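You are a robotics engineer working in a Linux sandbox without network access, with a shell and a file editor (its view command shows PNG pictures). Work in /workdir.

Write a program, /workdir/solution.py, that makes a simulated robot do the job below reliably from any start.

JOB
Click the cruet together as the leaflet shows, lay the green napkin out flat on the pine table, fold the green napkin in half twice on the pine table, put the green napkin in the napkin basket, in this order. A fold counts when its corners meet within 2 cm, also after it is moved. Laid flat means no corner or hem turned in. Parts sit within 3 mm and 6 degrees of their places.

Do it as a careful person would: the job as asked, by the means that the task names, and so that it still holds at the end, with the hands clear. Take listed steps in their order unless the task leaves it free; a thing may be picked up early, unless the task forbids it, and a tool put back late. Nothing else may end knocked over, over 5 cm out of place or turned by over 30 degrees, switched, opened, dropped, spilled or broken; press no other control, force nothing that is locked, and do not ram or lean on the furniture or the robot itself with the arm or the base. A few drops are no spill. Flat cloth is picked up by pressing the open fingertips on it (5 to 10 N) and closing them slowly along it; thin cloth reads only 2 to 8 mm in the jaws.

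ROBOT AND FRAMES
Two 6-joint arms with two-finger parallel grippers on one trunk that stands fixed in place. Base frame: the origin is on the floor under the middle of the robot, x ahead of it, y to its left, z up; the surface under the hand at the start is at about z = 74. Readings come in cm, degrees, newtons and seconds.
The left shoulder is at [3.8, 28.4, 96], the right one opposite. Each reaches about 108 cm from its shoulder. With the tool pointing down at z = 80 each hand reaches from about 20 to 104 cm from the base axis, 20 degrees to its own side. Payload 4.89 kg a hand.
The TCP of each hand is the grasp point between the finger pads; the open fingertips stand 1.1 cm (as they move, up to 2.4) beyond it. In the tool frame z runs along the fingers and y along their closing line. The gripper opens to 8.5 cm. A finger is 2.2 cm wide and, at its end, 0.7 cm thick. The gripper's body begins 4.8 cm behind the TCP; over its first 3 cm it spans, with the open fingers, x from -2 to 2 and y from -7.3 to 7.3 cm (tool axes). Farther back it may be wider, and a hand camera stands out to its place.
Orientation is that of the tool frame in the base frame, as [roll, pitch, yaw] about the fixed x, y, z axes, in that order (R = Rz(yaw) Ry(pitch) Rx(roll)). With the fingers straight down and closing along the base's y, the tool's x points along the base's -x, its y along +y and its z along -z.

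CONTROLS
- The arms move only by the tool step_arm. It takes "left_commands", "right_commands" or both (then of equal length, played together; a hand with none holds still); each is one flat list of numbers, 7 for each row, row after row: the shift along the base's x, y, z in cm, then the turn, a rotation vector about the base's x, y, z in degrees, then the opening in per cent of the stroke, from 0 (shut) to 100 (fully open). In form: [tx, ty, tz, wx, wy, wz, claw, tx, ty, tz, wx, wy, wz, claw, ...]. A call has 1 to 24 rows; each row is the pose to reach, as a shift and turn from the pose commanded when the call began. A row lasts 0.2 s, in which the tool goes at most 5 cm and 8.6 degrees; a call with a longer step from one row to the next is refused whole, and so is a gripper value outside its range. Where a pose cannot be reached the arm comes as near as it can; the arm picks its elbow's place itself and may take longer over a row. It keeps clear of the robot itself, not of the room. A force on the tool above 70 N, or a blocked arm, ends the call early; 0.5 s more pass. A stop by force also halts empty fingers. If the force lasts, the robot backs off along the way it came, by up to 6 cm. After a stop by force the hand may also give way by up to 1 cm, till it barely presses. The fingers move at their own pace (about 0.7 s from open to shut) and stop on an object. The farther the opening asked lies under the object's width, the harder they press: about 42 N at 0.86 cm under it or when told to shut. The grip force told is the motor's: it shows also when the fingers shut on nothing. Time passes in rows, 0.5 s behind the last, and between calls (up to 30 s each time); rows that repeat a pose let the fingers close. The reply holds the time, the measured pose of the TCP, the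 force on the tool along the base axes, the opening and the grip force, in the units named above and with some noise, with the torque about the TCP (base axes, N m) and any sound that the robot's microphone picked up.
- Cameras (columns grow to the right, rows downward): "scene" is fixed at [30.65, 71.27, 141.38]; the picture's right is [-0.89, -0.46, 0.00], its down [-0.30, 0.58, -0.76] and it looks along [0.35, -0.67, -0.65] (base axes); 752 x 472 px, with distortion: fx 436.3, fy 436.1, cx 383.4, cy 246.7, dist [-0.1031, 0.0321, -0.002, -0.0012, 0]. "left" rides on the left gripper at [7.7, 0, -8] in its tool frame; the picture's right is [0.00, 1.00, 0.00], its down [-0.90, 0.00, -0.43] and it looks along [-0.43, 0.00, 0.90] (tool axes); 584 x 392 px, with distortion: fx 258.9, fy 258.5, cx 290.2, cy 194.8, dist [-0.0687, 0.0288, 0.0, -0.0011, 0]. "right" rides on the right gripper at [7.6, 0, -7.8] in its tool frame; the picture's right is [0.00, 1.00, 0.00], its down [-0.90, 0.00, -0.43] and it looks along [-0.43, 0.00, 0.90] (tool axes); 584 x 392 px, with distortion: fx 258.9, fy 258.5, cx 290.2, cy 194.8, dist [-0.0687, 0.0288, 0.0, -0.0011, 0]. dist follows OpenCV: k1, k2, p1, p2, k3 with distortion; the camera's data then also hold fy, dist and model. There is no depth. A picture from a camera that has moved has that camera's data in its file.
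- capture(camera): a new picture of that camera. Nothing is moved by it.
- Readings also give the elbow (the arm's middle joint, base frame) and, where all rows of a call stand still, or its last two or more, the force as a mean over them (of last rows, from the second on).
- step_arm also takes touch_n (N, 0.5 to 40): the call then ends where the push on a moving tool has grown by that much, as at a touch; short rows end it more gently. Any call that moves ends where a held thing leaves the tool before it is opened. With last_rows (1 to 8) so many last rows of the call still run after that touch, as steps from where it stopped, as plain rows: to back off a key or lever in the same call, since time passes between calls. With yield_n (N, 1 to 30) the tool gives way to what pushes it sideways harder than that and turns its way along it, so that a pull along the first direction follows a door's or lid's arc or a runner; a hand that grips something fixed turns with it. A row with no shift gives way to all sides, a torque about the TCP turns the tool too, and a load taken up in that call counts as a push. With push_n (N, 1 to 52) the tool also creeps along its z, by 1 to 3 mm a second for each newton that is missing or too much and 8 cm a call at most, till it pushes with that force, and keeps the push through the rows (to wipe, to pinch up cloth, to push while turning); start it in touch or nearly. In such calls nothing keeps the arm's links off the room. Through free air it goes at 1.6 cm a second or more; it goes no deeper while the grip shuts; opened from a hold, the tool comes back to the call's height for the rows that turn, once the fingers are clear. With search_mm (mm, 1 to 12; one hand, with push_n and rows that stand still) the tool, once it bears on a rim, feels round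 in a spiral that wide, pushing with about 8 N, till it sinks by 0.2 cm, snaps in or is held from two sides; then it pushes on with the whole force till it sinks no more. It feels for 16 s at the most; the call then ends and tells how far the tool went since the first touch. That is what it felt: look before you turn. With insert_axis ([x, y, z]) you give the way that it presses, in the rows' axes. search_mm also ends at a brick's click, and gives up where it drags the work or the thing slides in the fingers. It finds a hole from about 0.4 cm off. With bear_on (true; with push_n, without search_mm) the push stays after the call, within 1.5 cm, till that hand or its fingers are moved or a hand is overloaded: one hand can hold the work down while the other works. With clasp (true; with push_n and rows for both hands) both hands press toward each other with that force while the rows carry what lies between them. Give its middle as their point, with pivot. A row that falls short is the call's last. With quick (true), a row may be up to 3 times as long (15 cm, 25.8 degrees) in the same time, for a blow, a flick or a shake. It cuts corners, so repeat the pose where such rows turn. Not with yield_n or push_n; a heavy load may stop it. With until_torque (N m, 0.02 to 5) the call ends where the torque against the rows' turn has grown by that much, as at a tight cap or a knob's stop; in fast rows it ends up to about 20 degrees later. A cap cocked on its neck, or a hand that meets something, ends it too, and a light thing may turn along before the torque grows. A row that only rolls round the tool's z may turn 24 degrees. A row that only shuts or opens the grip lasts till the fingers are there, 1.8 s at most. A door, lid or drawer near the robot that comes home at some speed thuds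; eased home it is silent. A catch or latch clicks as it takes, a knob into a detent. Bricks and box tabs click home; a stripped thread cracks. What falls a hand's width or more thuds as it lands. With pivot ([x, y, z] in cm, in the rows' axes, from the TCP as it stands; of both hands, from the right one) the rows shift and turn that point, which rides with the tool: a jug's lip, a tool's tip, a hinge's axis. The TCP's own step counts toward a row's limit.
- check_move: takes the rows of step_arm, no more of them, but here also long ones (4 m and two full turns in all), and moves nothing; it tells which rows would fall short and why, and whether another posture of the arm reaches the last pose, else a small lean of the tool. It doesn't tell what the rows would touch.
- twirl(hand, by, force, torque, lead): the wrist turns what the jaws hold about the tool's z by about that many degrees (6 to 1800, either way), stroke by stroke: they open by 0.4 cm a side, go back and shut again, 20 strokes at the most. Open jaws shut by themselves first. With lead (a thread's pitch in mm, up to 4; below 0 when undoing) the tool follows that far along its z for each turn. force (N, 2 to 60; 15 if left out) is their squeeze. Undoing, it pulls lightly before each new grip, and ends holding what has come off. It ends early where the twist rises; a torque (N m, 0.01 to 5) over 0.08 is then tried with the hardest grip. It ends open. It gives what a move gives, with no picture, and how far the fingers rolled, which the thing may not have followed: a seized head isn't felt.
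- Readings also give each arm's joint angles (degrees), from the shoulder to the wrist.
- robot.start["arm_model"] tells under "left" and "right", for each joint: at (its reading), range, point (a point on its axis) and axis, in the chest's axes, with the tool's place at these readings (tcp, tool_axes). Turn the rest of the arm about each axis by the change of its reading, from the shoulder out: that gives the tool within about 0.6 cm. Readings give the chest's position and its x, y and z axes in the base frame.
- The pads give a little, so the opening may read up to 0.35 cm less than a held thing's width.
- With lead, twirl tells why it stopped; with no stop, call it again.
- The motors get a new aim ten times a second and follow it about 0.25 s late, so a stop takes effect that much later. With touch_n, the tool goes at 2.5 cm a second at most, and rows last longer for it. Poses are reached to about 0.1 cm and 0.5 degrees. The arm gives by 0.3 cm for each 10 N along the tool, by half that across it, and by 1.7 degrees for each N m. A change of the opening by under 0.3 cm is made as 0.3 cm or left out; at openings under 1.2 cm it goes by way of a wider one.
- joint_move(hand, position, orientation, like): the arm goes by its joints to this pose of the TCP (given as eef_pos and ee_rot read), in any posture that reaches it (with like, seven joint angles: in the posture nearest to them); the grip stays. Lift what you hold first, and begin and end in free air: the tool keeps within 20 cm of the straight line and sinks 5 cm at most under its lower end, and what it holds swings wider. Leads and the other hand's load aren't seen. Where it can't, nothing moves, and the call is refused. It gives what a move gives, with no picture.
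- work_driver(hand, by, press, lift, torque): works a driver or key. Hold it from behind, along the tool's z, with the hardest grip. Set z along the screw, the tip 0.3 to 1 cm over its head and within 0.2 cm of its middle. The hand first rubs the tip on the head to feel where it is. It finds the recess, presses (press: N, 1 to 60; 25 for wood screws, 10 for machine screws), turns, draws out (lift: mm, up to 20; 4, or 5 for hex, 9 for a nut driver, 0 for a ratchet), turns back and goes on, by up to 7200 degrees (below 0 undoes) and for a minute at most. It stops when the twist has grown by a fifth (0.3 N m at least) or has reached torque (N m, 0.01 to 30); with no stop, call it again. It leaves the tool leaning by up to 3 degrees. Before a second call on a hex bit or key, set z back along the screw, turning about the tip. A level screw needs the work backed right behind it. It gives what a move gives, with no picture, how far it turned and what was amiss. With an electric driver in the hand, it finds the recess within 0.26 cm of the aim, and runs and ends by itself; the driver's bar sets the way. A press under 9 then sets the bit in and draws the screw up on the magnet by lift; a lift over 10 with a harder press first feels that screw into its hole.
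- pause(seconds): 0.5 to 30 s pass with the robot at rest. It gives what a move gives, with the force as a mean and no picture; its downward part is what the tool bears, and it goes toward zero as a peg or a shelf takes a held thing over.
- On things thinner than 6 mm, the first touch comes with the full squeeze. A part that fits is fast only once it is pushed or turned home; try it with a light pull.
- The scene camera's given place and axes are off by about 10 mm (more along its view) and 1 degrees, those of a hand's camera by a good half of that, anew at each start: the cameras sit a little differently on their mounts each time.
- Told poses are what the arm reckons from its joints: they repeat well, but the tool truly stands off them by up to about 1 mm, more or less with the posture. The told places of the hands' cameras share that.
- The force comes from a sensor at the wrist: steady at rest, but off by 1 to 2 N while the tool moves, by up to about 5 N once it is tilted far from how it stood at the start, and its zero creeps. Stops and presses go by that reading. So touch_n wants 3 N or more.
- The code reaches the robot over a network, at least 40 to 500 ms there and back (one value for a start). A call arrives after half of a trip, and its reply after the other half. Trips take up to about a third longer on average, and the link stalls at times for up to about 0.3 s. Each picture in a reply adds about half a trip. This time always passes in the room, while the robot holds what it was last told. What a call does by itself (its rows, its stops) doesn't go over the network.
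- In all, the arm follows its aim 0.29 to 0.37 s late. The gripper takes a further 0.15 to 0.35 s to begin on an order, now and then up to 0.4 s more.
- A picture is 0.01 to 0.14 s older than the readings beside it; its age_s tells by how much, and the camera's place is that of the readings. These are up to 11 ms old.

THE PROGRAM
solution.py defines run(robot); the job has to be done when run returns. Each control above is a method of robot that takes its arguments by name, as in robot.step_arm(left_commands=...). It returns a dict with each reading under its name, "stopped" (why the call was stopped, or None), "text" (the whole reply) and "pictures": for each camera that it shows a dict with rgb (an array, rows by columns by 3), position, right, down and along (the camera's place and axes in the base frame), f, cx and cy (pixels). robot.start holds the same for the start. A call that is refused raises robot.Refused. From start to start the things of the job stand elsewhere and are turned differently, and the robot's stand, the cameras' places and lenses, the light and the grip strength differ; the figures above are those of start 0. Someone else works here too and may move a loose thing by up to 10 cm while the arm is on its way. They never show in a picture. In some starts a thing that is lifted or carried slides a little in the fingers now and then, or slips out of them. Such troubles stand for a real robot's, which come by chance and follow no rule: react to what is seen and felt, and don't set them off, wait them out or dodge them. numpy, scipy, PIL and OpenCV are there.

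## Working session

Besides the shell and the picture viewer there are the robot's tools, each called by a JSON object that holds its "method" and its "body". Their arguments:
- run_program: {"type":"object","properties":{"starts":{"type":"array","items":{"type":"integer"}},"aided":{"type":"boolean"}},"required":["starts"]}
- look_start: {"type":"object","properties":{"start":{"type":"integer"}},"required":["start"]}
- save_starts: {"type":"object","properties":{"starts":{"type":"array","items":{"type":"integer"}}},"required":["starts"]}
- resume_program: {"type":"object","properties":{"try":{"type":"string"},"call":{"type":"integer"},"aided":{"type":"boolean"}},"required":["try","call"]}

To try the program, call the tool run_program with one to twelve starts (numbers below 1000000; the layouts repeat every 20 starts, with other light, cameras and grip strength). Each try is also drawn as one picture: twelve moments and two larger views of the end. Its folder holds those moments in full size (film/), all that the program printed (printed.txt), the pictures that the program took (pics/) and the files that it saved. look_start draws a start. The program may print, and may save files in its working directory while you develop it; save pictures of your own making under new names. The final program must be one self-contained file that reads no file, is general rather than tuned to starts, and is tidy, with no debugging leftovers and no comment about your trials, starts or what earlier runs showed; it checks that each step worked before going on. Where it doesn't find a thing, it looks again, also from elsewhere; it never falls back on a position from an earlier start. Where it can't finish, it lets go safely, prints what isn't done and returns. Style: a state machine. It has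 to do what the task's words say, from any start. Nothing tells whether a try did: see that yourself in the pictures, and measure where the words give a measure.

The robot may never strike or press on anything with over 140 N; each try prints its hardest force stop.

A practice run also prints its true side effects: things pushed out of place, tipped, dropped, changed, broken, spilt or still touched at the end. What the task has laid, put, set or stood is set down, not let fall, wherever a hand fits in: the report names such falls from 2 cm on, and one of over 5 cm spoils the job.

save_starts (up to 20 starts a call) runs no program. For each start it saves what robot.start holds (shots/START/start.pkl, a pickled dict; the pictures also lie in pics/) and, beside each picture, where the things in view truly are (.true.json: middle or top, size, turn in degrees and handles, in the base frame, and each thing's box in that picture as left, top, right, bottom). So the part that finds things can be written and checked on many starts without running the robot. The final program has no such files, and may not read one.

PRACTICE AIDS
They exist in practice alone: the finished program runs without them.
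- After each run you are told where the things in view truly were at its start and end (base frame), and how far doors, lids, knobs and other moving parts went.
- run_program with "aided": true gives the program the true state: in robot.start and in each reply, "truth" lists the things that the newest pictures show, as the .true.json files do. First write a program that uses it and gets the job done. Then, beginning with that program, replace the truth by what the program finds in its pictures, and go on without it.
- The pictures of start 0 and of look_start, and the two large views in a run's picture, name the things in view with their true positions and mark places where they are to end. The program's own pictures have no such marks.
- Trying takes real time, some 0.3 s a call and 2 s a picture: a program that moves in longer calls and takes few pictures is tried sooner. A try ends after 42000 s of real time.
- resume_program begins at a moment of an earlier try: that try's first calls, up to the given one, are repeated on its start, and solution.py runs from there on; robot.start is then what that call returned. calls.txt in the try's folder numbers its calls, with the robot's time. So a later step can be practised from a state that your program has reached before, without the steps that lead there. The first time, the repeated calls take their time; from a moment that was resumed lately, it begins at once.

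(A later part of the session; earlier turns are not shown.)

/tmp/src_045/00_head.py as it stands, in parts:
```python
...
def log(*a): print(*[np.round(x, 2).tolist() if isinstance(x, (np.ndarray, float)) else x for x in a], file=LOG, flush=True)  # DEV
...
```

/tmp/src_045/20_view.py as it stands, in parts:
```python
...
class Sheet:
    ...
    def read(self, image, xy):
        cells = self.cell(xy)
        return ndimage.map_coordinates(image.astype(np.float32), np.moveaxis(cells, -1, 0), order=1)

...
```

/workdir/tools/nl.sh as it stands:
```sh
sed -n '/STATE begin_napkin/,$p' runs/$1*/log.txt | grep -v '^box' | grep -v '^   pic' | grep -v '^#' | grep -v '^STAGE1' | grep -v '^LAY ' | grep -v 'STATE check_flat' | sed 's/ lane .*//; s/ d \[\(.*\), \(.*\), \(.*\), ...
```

View /workdir/runs/047_start130/film.png

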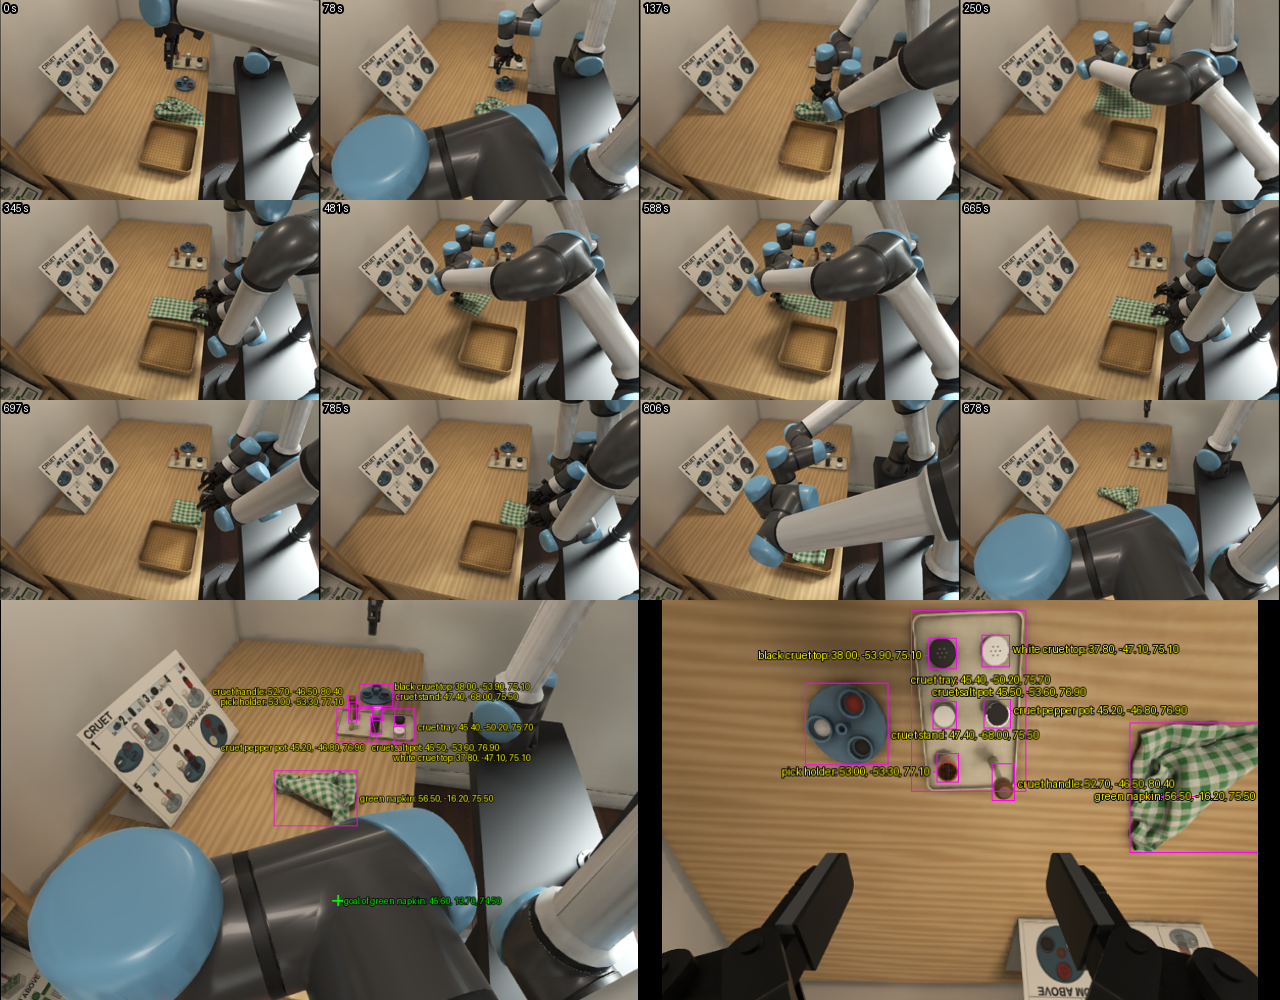

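```bash
cd /workdir && grep -B4 -A3 "passed its limit" runs/047_start130/log.txt | cut -c1-230; for s in 138 137 128; do echo "=== $s"; sh tools/nl.sh 047_start$s | sed -n '/STATE fold_once/,$p' | cut -c1-175; done
```

```text
#114 t=240.5 l [68.46, -26.83, 76.43] F[0.2, -1.0, 1.7] w4.64 g0.3 r [46.38, -31.08, 76.33] F[-0.2, 0.0, 1.3] w4.64 g0.4 push_n  
#115 t=242.4 l [68.47, -26.82, 76.4] F[-0.8, -0.5, 7.7] w4.64 g1.2 r [46.39, -31.08, 76.32] F[-1.1, 0.0, 5.6] w4.64 g0.5 push_n  
#116 t=245.8 l [66.45, -27.18, 76.63] F[1.8, -0.2, 7.2] w0.55 g0.0 r [48.34, -30.8, 76.61] F[-0.3, -1.0, 6.6] w0.48 g0.7 push_n  
STAGE1 {'left': (0.55, 0.0), 'right': (0.48, 0.7)}
#117 t=248.0 l [66.48, -27.28, 76.69] F[0.4, -0.1, 1.1] w0.2 g41.0 r [48.38, -30.75, 76.65] F[0.4, -0.2, 1.1] w0.2 g41.1  stopped in row 1 (right hand): the force on the tool passed its limit at 70 
#118 t=249.6 l [66.51, -27.26, 77.45] F[0.1, -0.7, 0.1] w0.2 g41.0 r [48.37, -30.76, 77.3] F[0.0, -0.8, -1.3] w0.2 g40.6   
PINCH {'left': 0.2, 'right': 0.2} [41.0, 40.6] 
#119 t=255.1 l [49.46, -10.53, 109.39] F[0.2, 0.7, 0.1] w0.2 g41.0 r [49.52, -29.04, 109.38] F[-0.1, 0.0, -0.4] w0.2 g41.0   
=== 138
STATE fold_once 408.0 203
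SIGHT left -14.95 14.1 29.05 -0.42 [21.67 13.72]
SIGHT right -14.65 14.85 29.5 0.1 [23.45 -12.3]
PINCH {'left': 0.21 'right': 0.21} [40.9 41.2] 
NAP gathered [[34.2 16.5 0.1] [36.1 -12.6 0.1] [11.1 -14.9 0.7] [9.0 14.4 0.1]] top 2.5 open 0.88 d 25.1..39.0
NAP laid [[-1.9 -7.6 -1.1] [27.3 -8.0 0.1] [27.9 -8.2 0.8] [-1.7 -8.0 -0.2]] top 2.4 open 0.48 d 0.9..29.9
NAP released [[-1.5 -7.6 -1.4] [27.3 -8.0 0.1] [27.8 -8.2 0.8] [-1.7 -8.1 -0.2]] top 1.1 open 0.5 d 0.9..29.5
NAP seen [[-1.5 -7.6 -1.4] [27.3 -8.0 0.1] [27.8 -8.2 0.8] [-1.7 -8.1 -0.2]] top 1.1 open 0.5 d 0.9..29.5
STATE check_overhang 453.1 224
OVERHANG [1.51 1.65]
FOLDED? [29.28 14.54] blunt [0.47 0.15 0.32 -0.12] astray [0.22 0.38 0.12 0.32] level 0.6
STATE fold_again 453.1 224
NAP under [[-0.4 -7.5 -1.8] [27.3 -8.0 0.1] [27.8 -8.2 0.8] [-1.6 -8.0 -0.2]] top 1.1 open 0.5 d 0.9..29.4
NAP raised [[-0.7 -7.4 1.1] [27.3 -8.0 0.1] [27.9 -8.2 0.8] [-1.0 -7.8 2.2]] top 2.2 open 0.5 d 0.9..28.9
PINCH {'left': 0.21 'right': 0.21} [38.6 40.5] REGRIP
NAP gathered [[-0.2 -7.3 1.4] [26.1 -8.6 0.1] [26.4 -8.9 0.8] [-1.7 -7.1 3.6]] top 3.6 open 0.5 d 0.8..28.3
NAP top [[14.3 -6.7 12.8] [2.0 -10.9 0.5] [2.1 -11.6 0.2] [14.3 -6.5 15.4]] top 15.4 open 0.29 d 0.8..20.1
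END [0.46 -4.35] 9.3
NAP laid [[5.9 -9.9 1.8] [1.6 -11.7 0.5] [1.8 -12.4 0.1] [4.4 -10.1 4.0]] top 4.1 open 0.27 d 0.8..5.2
NAP released [[1.5 -11.2 0.2] [1.6 -11.7 0.1] [1.8 -12.4 0.1] [2.1 -11.4 0.5]] top 1.6 open 0.27 d 0.5..1.2
NAP seen [[1.5 -11.1 0.2] [1.6 -11.6 0.1] [1.8 -12.3 0.1] [2.1 -11.3 0.5]] top 1.6 open 0.27 d 0.5..1.2
STATE check_overhang 509.9 253
OVERHANG [0.72 -1.36]
FOLDED? [14.61 14.79] blunt [0.19 0.3 0.4 0.02] astray [0.14 0.07 0.17 0.53] level 0.9
STATE push_to_edge 509.9 253
NAP pushed [[-0.3 -10.7 0.2] [-0.2 -11.2 0.1] [-0.0 -11.9 0.1] [0.3 -10.9 0.6]] top 3.5 open 0.26 d 0.5..1.2
NAP seen [[-0.4 -10.7 0.2] [-0.3 -11.2 0.1] [-0.1 -11.9 0.1] [0.2 -10.9 0.5]] top 2.3 open 0.27 d 0.5..1.2
STATE check_overhang 525.9 261
OVERHANG [2.07 0.48]
FOLDED? [14.49 14.82] blunt [0.38 0.62 0.32 0.09] astray [0.21 0.17 0.13 0.44] level 0.9
STATE push_to_edge 525.9 261
NAP pushed [[-0.8 -10.5 0.2] [-0.7 -11.0 0.1] [-0.5 -11.7 0.1] [-0.3 -10.7 0.5]] top 3.6 open 0.26 d 0.5..1.2
NAP seen [[-0.9 -10.5 0.1] [-0.8 -11.0 0.1] [-0.6 -11.7 0.1] [-0.3 -10.7 0.5]] top 2.2 open 0.27 d 0.5..1.2
STATE check_overhang 541.3 269
OVERHANG [2.21 1.07]
FOLDED? [14.51 14.82] blunt [0.46 0.59 0.37 0.03] astray [0.17 0.14 0.12 0.41] level 0.8
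STATE push_to_edge 541.3 269
NAP pushed [[-1.0 -10.4 0.1] [-0.9 -10.9 0.1] [-0.7 -11.7 0.1] [-0.5 -10.7 0.4]] top 3.5 open 0.26 d 0.5..1.3
NAP seen [[-1.0 -10.3 0.1] [-0.9 -10.8 0.1] [-0.8 -11.5 0.1] [-0.5 -10.6 0.4]] top 2.2 open 0.27 d 0.5..1.2
STATE check_overhang 556.7 277
OVERHANG [2.22 1.12]
FOLDED? [14.46 14.85] blunt [0.44 0.63 0.32 0.04] astray [0.16 0.17 0.14 0.47] level 0.8
STATE push_to_edge 556.7 277
NAP pushed [[-1.4 -10.1 0.0] [-1.3 -10.6 0.0] [-1.2 -11.3 0.0] [-0.9 -10.4 0.4]] top 3.5 open 0.26 d 0.5..1.2
NAP seen [[-1.4 -10.2 0.0] [-1.3 -10.7 0.0] [-1.2 -11.4 0.0] [-0.9 -10.5 0.4]] top 2.2 open 0.26 d 0.5..1.2
STATE check_overhang 572.1 285
OVERHANG [2.26 1.53]
FOLDED? [14.37 14.84] blunt [0.33 0.62 0.36 -0.0] astray [0.12 0.2 0.13 0.43] level 0.8
STATE stow 572.1 285
NAP under [[-1.5 -10.2 0.0] [-1.4 -10.7 0.0] [-1.2 -11.4 0.0] [-0.9 -10.4 0.4]] top 2.1 open 0.26 d 0.5..1.2
NAP raised [[-0.9 -9.9 2.4] [-0.7 -10.3 2.3] [-0.5 -11.0 2.3] [-0.5 -10.2 2.3]] top 2.9 open 0.25 d 0.2..1.2
PINCH {'left': 0.28 'right': 0.28} [40.6 40.1] 
NAP gathered [[-1.1 -9.9 3.2] [-0.8 -10.4 2.7] [-0.7 -11.1 2.4] [-0.9 -10.1 2.9]] top 3.5 open 0.24 d 0.4..1.5
NAP over [[7.6 27.1 23.9] [7.6 26.6 23.3] [7.5 25.9 23.1] [7.7 26.9 23.6]] top 24.6 open 0.06 d 0.4..1.4
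NAP laid [[19.5 26.7 4.0] [19.3 26.2 3.5] [19.2 25.5 3.4] [19.5 26.5 3.7]] top 4.6 open 0.23 d 0.4..1.4
NAP released [[22.4 26.5 0.7] [21.8 25.8 0.7] [21.3 25.3 1.0] [22.3 26.2 0.6]] top 2.1 open 0.27 d 0.3..1.7
NAP seen [[22.4 26.2 0.7] [21.8 25.5 0.7] [21.3 25.0 1.0] [22.3 25.9 0.6]] top 2.1 open 0.27 d 0.3..1.7
NAP pressing [[22.4 26.2 0.7] [21.8 25.5 0.7] [21.2 24.9 1.0] [22.3 25.9 0.6]] top 1.9 open 0.27 d 0.3..1.8
STATE check_basket 627.9 316
NAP seen [[22.4 26.2 0.7] [21.8 25.5 0.7] [21.2 25.0 1.0] [22.3 25.9 0.6]] top 2.1 open 0.27 d 0.3..1.7
FOLDED? [14.61 15.12] blunt [0.36 0.67 0.05 0.3] astray [0.09 0.29 0.14 0.27] level 0.6
=== 137
STATE fold_once 195.2 108
SIGHT left -14.9 14.05 28.95 -0.42 [22.13 12.72]
SIGHT right -14.8 14.4 29.2 -0.2 [21.92 -13.02]
PINCH {'left': 0.2 'right': 0.2} [32.6 32.0] 
NAP gathered [[9.5 -14.8 0.6] [9.7 14.3 0.1] [34.9 14.9 0.1] [34.4 -14.7 0.1]] top 2.5 open 0.87 d 24.9..39.1
NAP laid [[27.9 -8.7 0.5] [-1.2 -8.8 0.1] [-2.0 -8.5 -1.0] [27.5 -8.7 0.1]] top 2.2 open 0.49 d 0.6..29.9
NAP released [[27.9 -8.7 0.5] [-1.1 -8.8 0.1] [-1.9 -8.5 -1.1] [27.5 -8.7 0.1]] top 1.8 open 0.51 d 0.6..29.8
NAP seen [[27.9 -8.7 0.5] [-1.1 -8.8 0.1] [-1.9 -8.5 -1.1] [27.5 -8.7 0.1]] top 1.8 open 0.51 d 0.6..29.8
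STATE check_overhang 234.5 129
OVERHANG [1.51 1.64]
FOLDED? [29.23 14.13] blunt [0.48 0.11 0.47 0.01] astray [0.17 0.4 0.1 0.5] level 0.3
STATE fold_again 234.5 129
NAP under [[27.9 -8.7 0.5] [-1.1 -8.8 0.7] [-1.5 -8.6 -1.0] [27.5 -8.7 0.1]] top 1.7 open 0.51 d 0.6..29.4
NAP raised [[27.9 -8.7 0.5] [-0.8 -8.6 1.8] [-1.6 -8.3 2.3] [27.5 -8.7 0.1]] top 2.3 open 0.51 d 0.6..29.6
PINCH {'left': 0.2 'right': 0.2} [32.6 32.3] 
NAP gathered [[26.5 -8.8 0.6] [-1.0 -8.6 2.6] [-1.5 -8.3 3.3] [26.4 -8.9 0.1]] top 3.3 open 0.5 d 0.5..28.1
NAP top [[0.4 -10.1 0.1] [14.3 -7.5 14.1] [14.2 -7.2 15.1] [1.0 -10.4 0.1]] top 15.1 open 0.3 d 0.7..20.6
END [-0.56 -3.36] 5.29
NAP laid [[1.1 -10.3 0.1] [3.3 -9.7 2.9] [2.7 -9.5 3.6] [1.7 -10.6 0.1]] top 3.6 open 0.27 d 0.7..3.9
NAP released [[1.1 -10.3 0.1] [1.9 -10.1 0.3] [0.6 -9.9 0.2] [1.7 -10.6 0.1]] top 2.5 open 0.27 d 0.6..1.3
NAP seen [[1.1 -10.3 0.1] [1.9 -10.1 0.3] [0.6 -9.9 0.2] [1.7 -10.6 0.1]] top 2.5 open 0.27 d 0.6..1.3
STATE check_overhang 279.2 155
OVERHANG [1.31 -0.45]
FOLDED? [14.83 14.77] blunt [0.72 0.38 0.36 0.5] astray [0.08 0.11 0.1 0.22] level 0.4
STATE push_to_edge 279.2 155
NAP pushed [[-0.1 -10.0 0.1] [0.6 -9.7 0.3] [-0.7 -9.5 0.2] [0.4 -10.3 0.1]] top 3.7 open 0.26 d 0.6..1.4
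NAP seen [[-0.2 -10.0 0.1] [0.6 -9.7 0.3] [-0.7 -9.5 0.2] [0.4 -10.3 0.1]] top 2.6 open 0.27 d 0.7..1.4
STATE check_overhang 294.5 163
OVERHANG [2.0 0.99]
FOLDED? [14.69 14.77] blunt [0.42 0.6 0.32 0.28] astray [0.27 0.22 0.14 0.27] level 0.4
STATE push_to_edge 294.5 163
NAP pushed [[-0.3 -10.0 0.1] [0.4 -9.7 0.3] [-0.8 -9.5 0.2] [0.2 -10.2 0.1]] top 3.6 open 0.26 d 0.5..1.2
NAP seen [[-0.3 -9.9 0.1] [0.4 -9.7 0.3] [-0.9 -9.5 0.2] [0.2 -10.2 0.1]] top 2.7 open 0.27 d 0.6..1.3
STATE check_overhang 309.2 171
OVERHANG [2.13 1.12]
FOLDED? [14.68 14.8] blunt [0.49 0.63 0.31 0.27] astray [0.25 0.22 0.14 0.26] level 0.4
STATE push_to_edge 309.2 171
NAP pushed [[-0.5 -9.8 0.1] [0.2 -9.6 0.3] [-1.1 -9.4 0.2] [-0.0 -10.1 0.1]] top 3.6 open 0.26 d 0.6..1.3
NAP seen [[-0.6 -9.8 0.1] [0.1 -9.6 0.3] [-1.2 -9.3 0.2] [-0.1 -10.1 0.1]] top 2.6 open 0.27 d 0.6..1.4
STATE check_overhang 324.1 179
OVERHANG [2.15 1.4]
FOLDED? [14.65 14.79] blunt [0.38 0.62 0.31 0.14] astray [0.32 0.31 0.13 0.33] level 0.5
STATE stow 324.1 179
NAP under [[-0.6 -9.8 0.1] [0.1 -9.6 0.3] [-1.2 -9.3 0.2] [-0.1 -10.1 0.1]] top 2.6 open 0.27 d 0.6..1.4
NAP raised [[-0.5 -9.7 1.1] [0.2 -9.5 1.2] [-0.9 -9.2 1.8] [-0.0 -10.0 0.8]] top 2.7 open 0.26 d 0.7..1.6
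PINCH {'left': 0.28 'right': 0.36} [32.8 32.5] 
NAP gathered [[-0.7 -9.6 2.1] [-0.5 -9.4 2.1] [-1.1 -9.0 2.8] [-0.6 -9.9 2.0]] top 3.2 open 0.25 d 0.3..1.3
NAP over [[8.0 25.7 22.9] [8.1 26.0 22.8] [8.1 26.4 23.7] [8.1 25.5 22.7]] top 24.1 open 0.06 d 0.3..1.3
NAP laid [[20.0 25.8 3.2] [20.0 26.0 3.1] [20.2 26.4 4.0] [19.9 25.5 3.0]] top 4.2 open 0.23 d 0.2..1.4
NAP released [[21.6 25.6 1.2] [22.4 26.1 0.6] [23.0 26.4 0.6] [21.7 25.5 0.8]] top 2.0 open 0.27 d 0.4..1.7
NAP seen [[21.6 25.6 1.2] [22.4 26.1 0.6] [23.0 26.4 0.6] [21.7 25.5 0.8]] top 2.0 open 0.27 d 0.4..1.7
NAP pressing [[21.6 25.6 1.2] [22.4 26.1 0.6] [23.0 26.4 0.6] [21.7 25.5 0.8]] top 2.0 open 0.27 d 0.4..1.7
STATE check_basket 383.9 210
NAP seen [[21.6 25.6 1.2] [22.4 26.1 0.6] [23.0 26.4 0.6] [21.7 25.5 0.8]] top 2.2 open 0.27 d 0.4..1.7
FOLDED? [14.94 14.93] blunt [0.43 0.75 0.23 0.22] astray [0.07 0.25 0.31 0.15] level 0.5
=== 128
STATE fold_once 332.5 174
SIGHT left -14.55 14.4 28.95 -0.07 [21.67 13.26]
SIGHT right -14.65 14.3 28.95 -0.17 [21.52 -12.87]
PINCH {'left': 0.2 'right': 0.2} [36.0 35.8] 
NAP gathered [[9.6 14.9 0.9] [34.3 14.6 0.1] [34.3 -14.9 0.2] [8.9 -14.3 0.1]] top 2.4 open 0.87 d 24.7..38.7
NAP laid [[-1.8 4.1 0.7] [-1.2 3.6 -0.3] [28.1 4.1 0.1] [27.7 3.7 0.1]] top 2.3 open 0.49 d 0.6..29.9
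NAP released [[-1.8 4.0 0.0] [-1.2 3.6 -0.4] [28.1 4.1 0.1] [27.7 3.7 0.1]] top 0.7 open 0.52 d 0.6..29.9
NAP seen [[-1.8 3.9 0.0] [-1.2 3.5 -0.4] [28.1 4.0 0.1] [27.7 3.6 0.1]] top 0.7 open 0.52 d 0.6..29.9
STATE check_overhang 370.9 194
OVERHANG [1.69 1.69]
FOLDED? [28.88 14.59] blunt [0.31 0.25 0.37 0.23] astray [0.3 0.14 0.32 0.17] level 0.1
STATE fold_again 370.9 194
NAP under [[-1.8 3.9 0.1] [-1.2 3.5 -0.4] [28.1 4.0 0.1] [27.7 3.6 0.1]] top 0.7 open 0.51 d 0.6..29.9
NAP raised [[-0.7 4.2 2.6] [-0.9 3.8 1.9] [28.1 4.0 0.1] [27.7 3.6 0.1]] top 2.6 open 0.51 d 0.6..29.1
PINCH {'left': 0.2 'right': 0.2} [36.0 35.5] 
NAP gathered [[-1.3 4.1 3.0] [-1.1 3.8 2.6] [27.2 3.4 0.1] [26.7 3.0 0.1]] top 3.2 open 0.5 d 0.5..28.7
NAP top [[14.2 4.9 14.6] [14.1 4.7 14.2] [-0.6 4.7 0.7] [0.4 3.8 1.0]] top 14.7 open 0.28 d 0.5..20.3
END [-0.5 10.49] 2.22
NAP laid [[2.4 4.0 3.5] [2.6 3.8 3.0] [-0.8 4.6 0.7] [0.4 3.7 0.9]] top 3.6 open 0.27 d 0.6..4.3
NAP released [[0.7 3.7 1.1] [0.2 3.6 0.6] [-0.9 4.6 0.4] [0.2 3.5 0.5]] top 1.6 open 0.27 d 0.1..2.0
NAP seen [[0.7 3.8 1.1] [0.2 3.7 0.6] [-0.9 4.7 0.4] [0.2 3.6 0.5]] top 1.6 open 0.27 d 0.1..2.0
STATE check_overhang 415.0 220
OVERHANG [0.43 0.79]
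FOLDED? [15.0 14.82] blunt [0.57 0.29 0.41 0.26] astray [0.47 0.08 0.14 0.17] level 0.3
STATE push_to_edge 415.0 220
NAP pushed [[-0.6 3.8 1.1] [-1.0 3.7 0.6] [-2.1 4.7 0.2] [-1.0 3.6 0.5]] top 1.9 open 0.27 d 0.1..2.0
NAP seen [[-0.6 3.7 1.1] [-1.0 3.6 0.6] [-2.1 4.6 0.2] [-1.0 3.5 0.5]] top 1.3 open 0.28 d 0.1..2.0
STATE check_overhang 429.2 228
OVERHANG [1.66 2.14]
FOLDED? [14.83 14.73] blunt [0.6 0.41 0.26 0.37] astray [0.51 0.06 0.1 0.31] level 0.3
STATE stow 429.2 228
NAP under [[-0.6 3.7 1.1] [-1.0 3.6 0.6] [-2.1 4.6 0.2] [-1.0 3.5 0.5]] top 1.3 open 0.28 d 0.1..2.0
NAP raised [[0.0 3.8 2.3] [-0.5 3.8 2.1] [-1.3 4.9 2.5] [-0.4 3.7 1.9]] top 2.5 open 0.26 d 0.2..1.7
PINCH {'left': 0.29 'right': 0.33} [35.8 35.8] 
NAP gathered [[-1.0 3.8 2.6] [-1.1 3.8 2.6] [-1.5 4.8 3.2] [-0.8 3.6 2.2]] top 3.2 open 0.25 d 0.1..1.7
NAP over [[7.9 25.8 23.3] [7.8 25.8 23.4] [7.8 26.8 24.1] [7.8 25.6 22.9]] top 24.1 open 0.06 d 0.2..1.8
NAP laid [[19.3 25.8 3.6] [19.3 25.8 3.7] [19.5 26.8 4.3] [19.1 25.6 3.3]] top 4.3 open 0.23 d 0.1..1.7
NAP released [[22.2 25.6 0.6] [22.1 25.8 0.7] [22.4 26.8 0.8] [21.0 25.6 0.7]] top 2.8 open 0.27 d 0.2..1.8
NAP seen [[22.2 25.6 0.6] [22.2 25.8 0.7] [22.5 26.8 0.8] [21.0 25.6 0.7]] top 2.4 open 0.27 d 0.2..1.9
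NAP pressing [[22.2 25.6 0.6] [22.2 25.8 0.7] [22.5 26.6 0.8] [21.1 25.6 0.7]] top 1.7 open 0.27 d 0.2..1.7
STATE check_basket 482.3 259
NAP seen [[22.2 25.6 0.6] [22.2 25.8 0.7] [22.5 26.6 0.8] [21.1 25.6 0.7]] top 1.8 open 0.27 d 0.2..1.7
FOLDED? [14.84 15.0] blunt [0.09 0.45 0.45 0.33] astray [0.11 0.18 0.13 0.08] level 0.3
```

```bash
cd /workdir && python3 - <<'E'
import re,ast,glob,numpy as np
for f in sorted(glob.glob('runs/047_start*/log.txt')):
    L=open(f).read().split('\n'); st=None; out=[]
    for l in L:
        if l.startswith('STATE'):
            s=l.split()[1]
            st=s if s in('fold_once','fold_again','push_to_edge','stow','check_basket') else (st if s.startswith('check_over') else None)
        if l.startswith('NAP') and st:
            tag=l.split()[1]; d=ast.literal_eval(l.split(' d ')[1].split(' lane')[0])
            if st=='fold_once' and tag=='seen': out.append(f'| F1 {d[1]}')
            elif tag in('seen',): out.append(f'{st[:6]} {d[-1]}')
            elif tag in('gathered','over') and st=='stow': out.append(f'{tag} {d[-1]}')
        if l.startswith('OVERHANG') and st in('fold_again','push_to_edge'): out.append(l[9:])
    print(f[9:17],' '.join(out))
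E
```

```text
start120 | F1 1.2 fold_a 1.0 [1.3, 0.04] push_t 1.7 [1.89, 1.64] gathered 0.3 over 0.4 stow 0.3 check_ 0.3
start124 | F1 1.0 fold_a 1.4 [0.94, 0.04] push_t 1.5 [2.05, 1.63] gathered 0.6 over 0.5 stow 0.7 check_ 0.7
start125 | F1 2.2 fold_a 0.8 [1.24, 0.47] push_t 0.9 [1.82, 1.69] gathered 0.3 over 0.3 stow 0.7 check_ 0.7
start128 | F1 0.8 fold_a 2.0 [0.43, 0.79] push_t 2.0 [1.66, 2.14] gathered 1.7 over 1.8 stow 1.9 check_ 1.7
start129 | F1 1.3 fold_a 0.9 [1.33, -0.23] push_t 1.7 [1.94, 1.44] gathered 0.3 over 0.4 stow 0.5 check_ 0.5
start130 | F1 0.7 fold_a 4.1 [0.45, 0.87] | F1 1.6 fold_a 0.7 [-1.65, -1.35] push_t 1.2 [0.61, 1.83] push_t 1.4 [1.17, 2.25] push_t 1.5 [1.3, 2.39] gathered 1.1 over 1.1 stow 2.0 check_ 2.1
start131 | F1 2.2 fold_a 1.0 [2.3, 1.2] push_t 0.9 [2.42, 1.82] gathered 1.0 over 1.0 stow 1.1 check_ 1.1
start132 | F1 0.8 fold_a 1.0 [2.15, 0.28] push_t 1.0 [2.62, 1.71] gathered 0.9 over 0.9 stow 1.2 check_ 1.2
start134 | F1 0.7 fold_a 0.9 [1.02, 0.55] push_t 0.9 [1.77, 1.89] gathered 0.9 over 0.7 stow 1.1 check_ 1.1
start135 | F1 1.2 fold_a 1.1 [1.34, 1.09] push_t 1.4 [1.66, 1.66] gathered 0.7 over 0.8 stow 0.9 check_ 0.9
start137 | F1 1.5 fold_a 1.3 [1.31, -0.45] push_t 1.4 [2.0, 0.99] push_t 1.3 [2.13, 1.12] push_t 1.4 [2.15, 1.4] gathered 1.3 over 1.3 stow 1.7 check_ 1.7
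start138 | F1 1.3 fold_a 1.2 [0.72, -1.36] push_t 1.2 [2.07, 0.48] push_t 1.2 [2.21, 1.07] push_t 1.2 [2.22, 1.12] push_t 1.2 [2.26, 1.53] gathered 1.5 over 1.4 stow 1.7 check_ 1.7
```

```bash
cd /workdir && grep -H "passed its limit" runs/04*/log.txt | cut -c1-260; for s in 125 131; do echo "=== $s"; sh tools/nl.sh 047_start$s | sed -n '/STATE fold_once/,/STATE fold_again/p' | cut -c1-175; done; for s in 130 129 120 134 124 131 128 138 125 132 135 137; do sh tools/nl.sh 047_start$s | grep -B4 "STATE fold_once" | grep "NAP seen\|LYING" | cut -c1-150; done
```

```text
runs/044_start84/log.txt:#324 t=582.3 l [34.33, -1.07, 76.54] F[-0.7, -0.4, 3.4] w0.33 g0.4 r [35.24, -19.44, 76.59] F[-0.2, 0.8, 0.8] w0.43 g0.2 push_n stopped in row 7 (right hand): the force on the tool passed its limit at 74 
runs/044_start84/log.txt:#567 t=1097.3 l [52.29, -20.12, 76.69] F[-1.5, -1.0, 3.1] w0.23 g4.7 r [36.62, -18.12, 76.69] F[-0.8, 1.0, 0.6] w0.43 g0.4 push_n stopped in row 7 (right hand): the force on the tool passed its limit at 86 
runs/045_start109/log.txt:#351 t=697.5 l [44.66, 26.57, 80.47] F[-2.0, -0.6, 0.2] w0.2 g0.0 r [41.86, 13.87, 80.3] F[0.9, 0.6, -1.1] w0.0 g24.8  stopped in row 5 (left hand): the force on the tool passed its limit at 77  
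runs/047_start130/log.txt:#117 t=248.0 l [66.48, -27.28, 76.69] F[0.4, -0.1, 1.1] w0.2 g41.0 r [48.38, -30.75, 76.65] F[0.4, -0.2, 1.1] w0.2 g41.1  stopped in row 1 (right hand): the force on the tool passed its limit at 70 
=== 125
STATE fold_once 263.6 133
SIGHT left -14.9 14.65 29.55 -0.12 [21.89 12.82]
SIGHT right -14.65 14.3 28.95 -0.17 [21.94 -13.35]
PINCH {'left': 0.19 'right': 0.19} [36.7 36.6] 
NAP gathered [[9.5 14.2 1.2] [34.7 14.7 0.1] [34.7 -15.0 0.1] [9.4 -14.9 0.1]] top 2.9 open 0.89 d 25.2..38.9
NAP laid [[-1.4 -7.0 1.5] [-1.6 -7.5 -0.4] [28.1 -6.9 0.1] [27.6 -7.1 0.1]] top 2.4 open 0.5 d 0.5..29.7
NAP released [[-1.4 -7.0 1.6] [-1.6 -7.4 -0.6] [28.1 -6.9 0.1] [27.6 -7.1 0.1]] top 1.6 open 0.51 d 0.5..29.7
NAP seen [[-1.4 -6.9 1.6] [-1.6 -7.3 -0.6] [28.1 -6.8 0.1] [27.6 -7.0 0.1]] top 1.6 open 0.51 d 0.5..29.7
STATE check_overhang 318.8 154
OVERHANG [1.58 1.56]
FOLDED? [29.24 14.37] blunt [0.57 0.49 0.02 0.33] astray [0.13 0.33 0.23 0.26] level 0.1
STATE fold_again 318.8 154
=== 131
STATE fold_once 375.5 175
SIGHT left -14.8 14.85 29.65 0.03 [24.36 11.03]
SIGHT right -14.95 14.45 29.4 -0.25 [21.84 -14.99]
PINCH {'left': 0.2 'right': 0.2} [31.2 30.8] 
NAP gathered [[12.0 14.2 0.1] [37.4 11.6 0.1] [34.2 -18.0 0.3] [9.8 -15.1 0.1]] top 2.5 open 0.87 d 24.6..39.1
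NAP laid [[-1.8 3.6 -0.3] [-1.5 3.5 -0.3] [27.8 5.8 2.1] [27.0 4.9 0.2]] top 2.4 open 0.47 d 0.3..29.8
NAP released [[-1.7 3.6 -0.2] [-1.5 3.5 -0.2] [27.7 6.0 2.1] [26.9 5.0 0.3]] top 2.1 open 0.51 d 0.2..29.6
NAP seen [[-1.7 3.4 -0.2] [-1.5 3.3 -0.2] [27.7 5.8 2.1] [26.9 4.8 0.3]] top 2.1 open 0.51 d 0.2..29.6
STATE check_overhang 419.4 195
OVERHANG [1.75 1.75]
FOLDED? [29.44 14.57] blunt [-0.23 1.28 0.98 0.41] astray [0.17 0.25 0.32 0.38] level 0.0
STATE fold_again 419.4 195
NAP seen [[36.2 15.0 0.1] [37.0 -14.6 0.2] [7.6 -15.2 0.1] [7.2 14.0 0.1]] top 0.8 open 1.0 d 29.0..41.6
LYING [0.97 0.99 1.0 0.95] 74.0 blunt [0.47 0.33 0.32 0.44] astray [0.5 0.18 0.22 0.31]
NAP seen [[36.3 -15.1 0.1] [36.0 14.4 0.1] [7.3 14.9 0.1] [7.6 -14.4 1.2]] top 1.2 open 0.99 d 28.7..41.7
LYING [0.96 0.97 0.98 0.99] 74.2 blunt [0.47 0.28 0.56 0.22] astray [0.28 0.29 0.44 0.39]
NAP seen [[7.6 -14.3 0.1] [7.7 14.2 0.1] [36.9 14.9 0.1] [36.4 -14.5 0.1]] top 0.9 open 0.96 d 28.5..41.4
LYING [1.0 0.99 0.95 0.98] 74.1 blunt [0.16 0.34 0.23 0.41] astray [0.25 0.23 0.25 0.75]
NAP seen [[7.3 -14.2 0.1] [8.5 15.1 0.1] [37.2 15.1 0.1] [36.7 -14.2 0.1]] top 1.1 open 0.99 d 28.7..41.9
LYING [0.97 0.97 0.98 0.91] 74.0 blunt [0.16 0.35 0.61 0.25] astray [0.59 0.37 0.3 0.57]
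NAP seen [[7.5 15.1 0.1] [36.9 14.3 0.1] [35.9 -15.4 0.1] [7.4 -14.4 0.1]] top 0.8 open 1.0 d 28.5..41.7
LYING [0.96 0.96 0.99 0.99] 74.3 blunt [0.48 0.43 0.25 0.15] astray [0.46 0.35 0.12 0.16]
NAP seen [[7.7 15.1 0.4] [37.3 15.2 0.1] [36.8 -14.5 0.1] [7.8 -13.7 0.1]] top 0.8 open 0.99 d 28.8..41.5
LYING [0.98 0.99 0.96 0.99] 73.9 blunt [0.65 0.78 0.24 0.2] astray [0.35 0.29 0.17 0.24]
NAP seen [[9.8 14.2 0.1] [39.2 11.4 0.1] [36.2 -18.1 0.3] [7.4 -14.6 0.1]] top 1.1 open 1.0 d 28.9..41.7
LYING [0.92 0.96 0.96 0.95] 74.1 blunt [0.61 0.44 0.2 0.35] astray [0.3 0.24 0.19 0.17]
NAP seen [[7.6 14.8 0.8] [36.4 14.5 0.1] [36.2 -15.0 0.2] [7.2 -14.5 0.1]] top 0.8 open 1.0 d 28.8..41.3
LYING [0.98 0.99 0.99 0.99] 74.0 blunt [0.42 0.33 0.49 0.55] astray [0.25 0.3 0.1 0.14]
NAP seen [[35.8 16.9 0.1] [38.2 -12.2 0.1] [9.3 -15.2 0.7] [7.1 14.0 0.1]] top 1.0 open 1.0 d 28.8..41.6
LYING [0.88 0.99 0.97 0.89] 74.4 blunt [0.26 0.55 0.06 0.29] astray [0.57 0.52 0.35 0.19]
NAP seen [[7.4 14.1 1.2] [36.7 14.6 0.1] [36.5 -15.1 0.1] [7.5 -15.0 0.1]] top 1.2 open 0.99 d 29.0..41.6
LYING [1.0 0.98 0.95 0.95] 74.1 blunt [0.41 0.76 0.23 0.4] astray [0.37 0.25 0.12 0.25]
NAP seen [[10.7 14.2 0.1] [39.6 10.4 0.1] [35.4 -19.1 0.1] [6.5 -14.6 0.1]] top 0.9 open 1.0 d 29.1..41.5
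LYING [0.99 0.94 0.99 0.99] 74.2 blunt [0.31 0.48 0.12 0.42] astray [0.29 0.17 0.21 0.2]
NAP seen [[37.3 14.2 0.1] [36.9 -15.4 0.1] [8.2 -15.9 0.1] [7.9 13.5 0.1]] top 0.8 open 0.99 d 28.7..41.9
LYING [0.99 0.95 0.97 0.99] 73.9 blunt [0.28 0.37 0.13 0.63] astray [0.26 0.45 0.44 0.19]
NAP seen [[7.5 -14.7 0.5] [7.5 14.0 0.1] [36.6 14.8 0.1] [36.1 -14.7 0.1]] top 0.9 open 0.96 d 28.6..41.4
LYING [0.97 0.97 0.99 0.97] 74.2 blunt [-0.02 0.32 0.03 0.52] astray [0.4 0.24 0.35 0.54]
```

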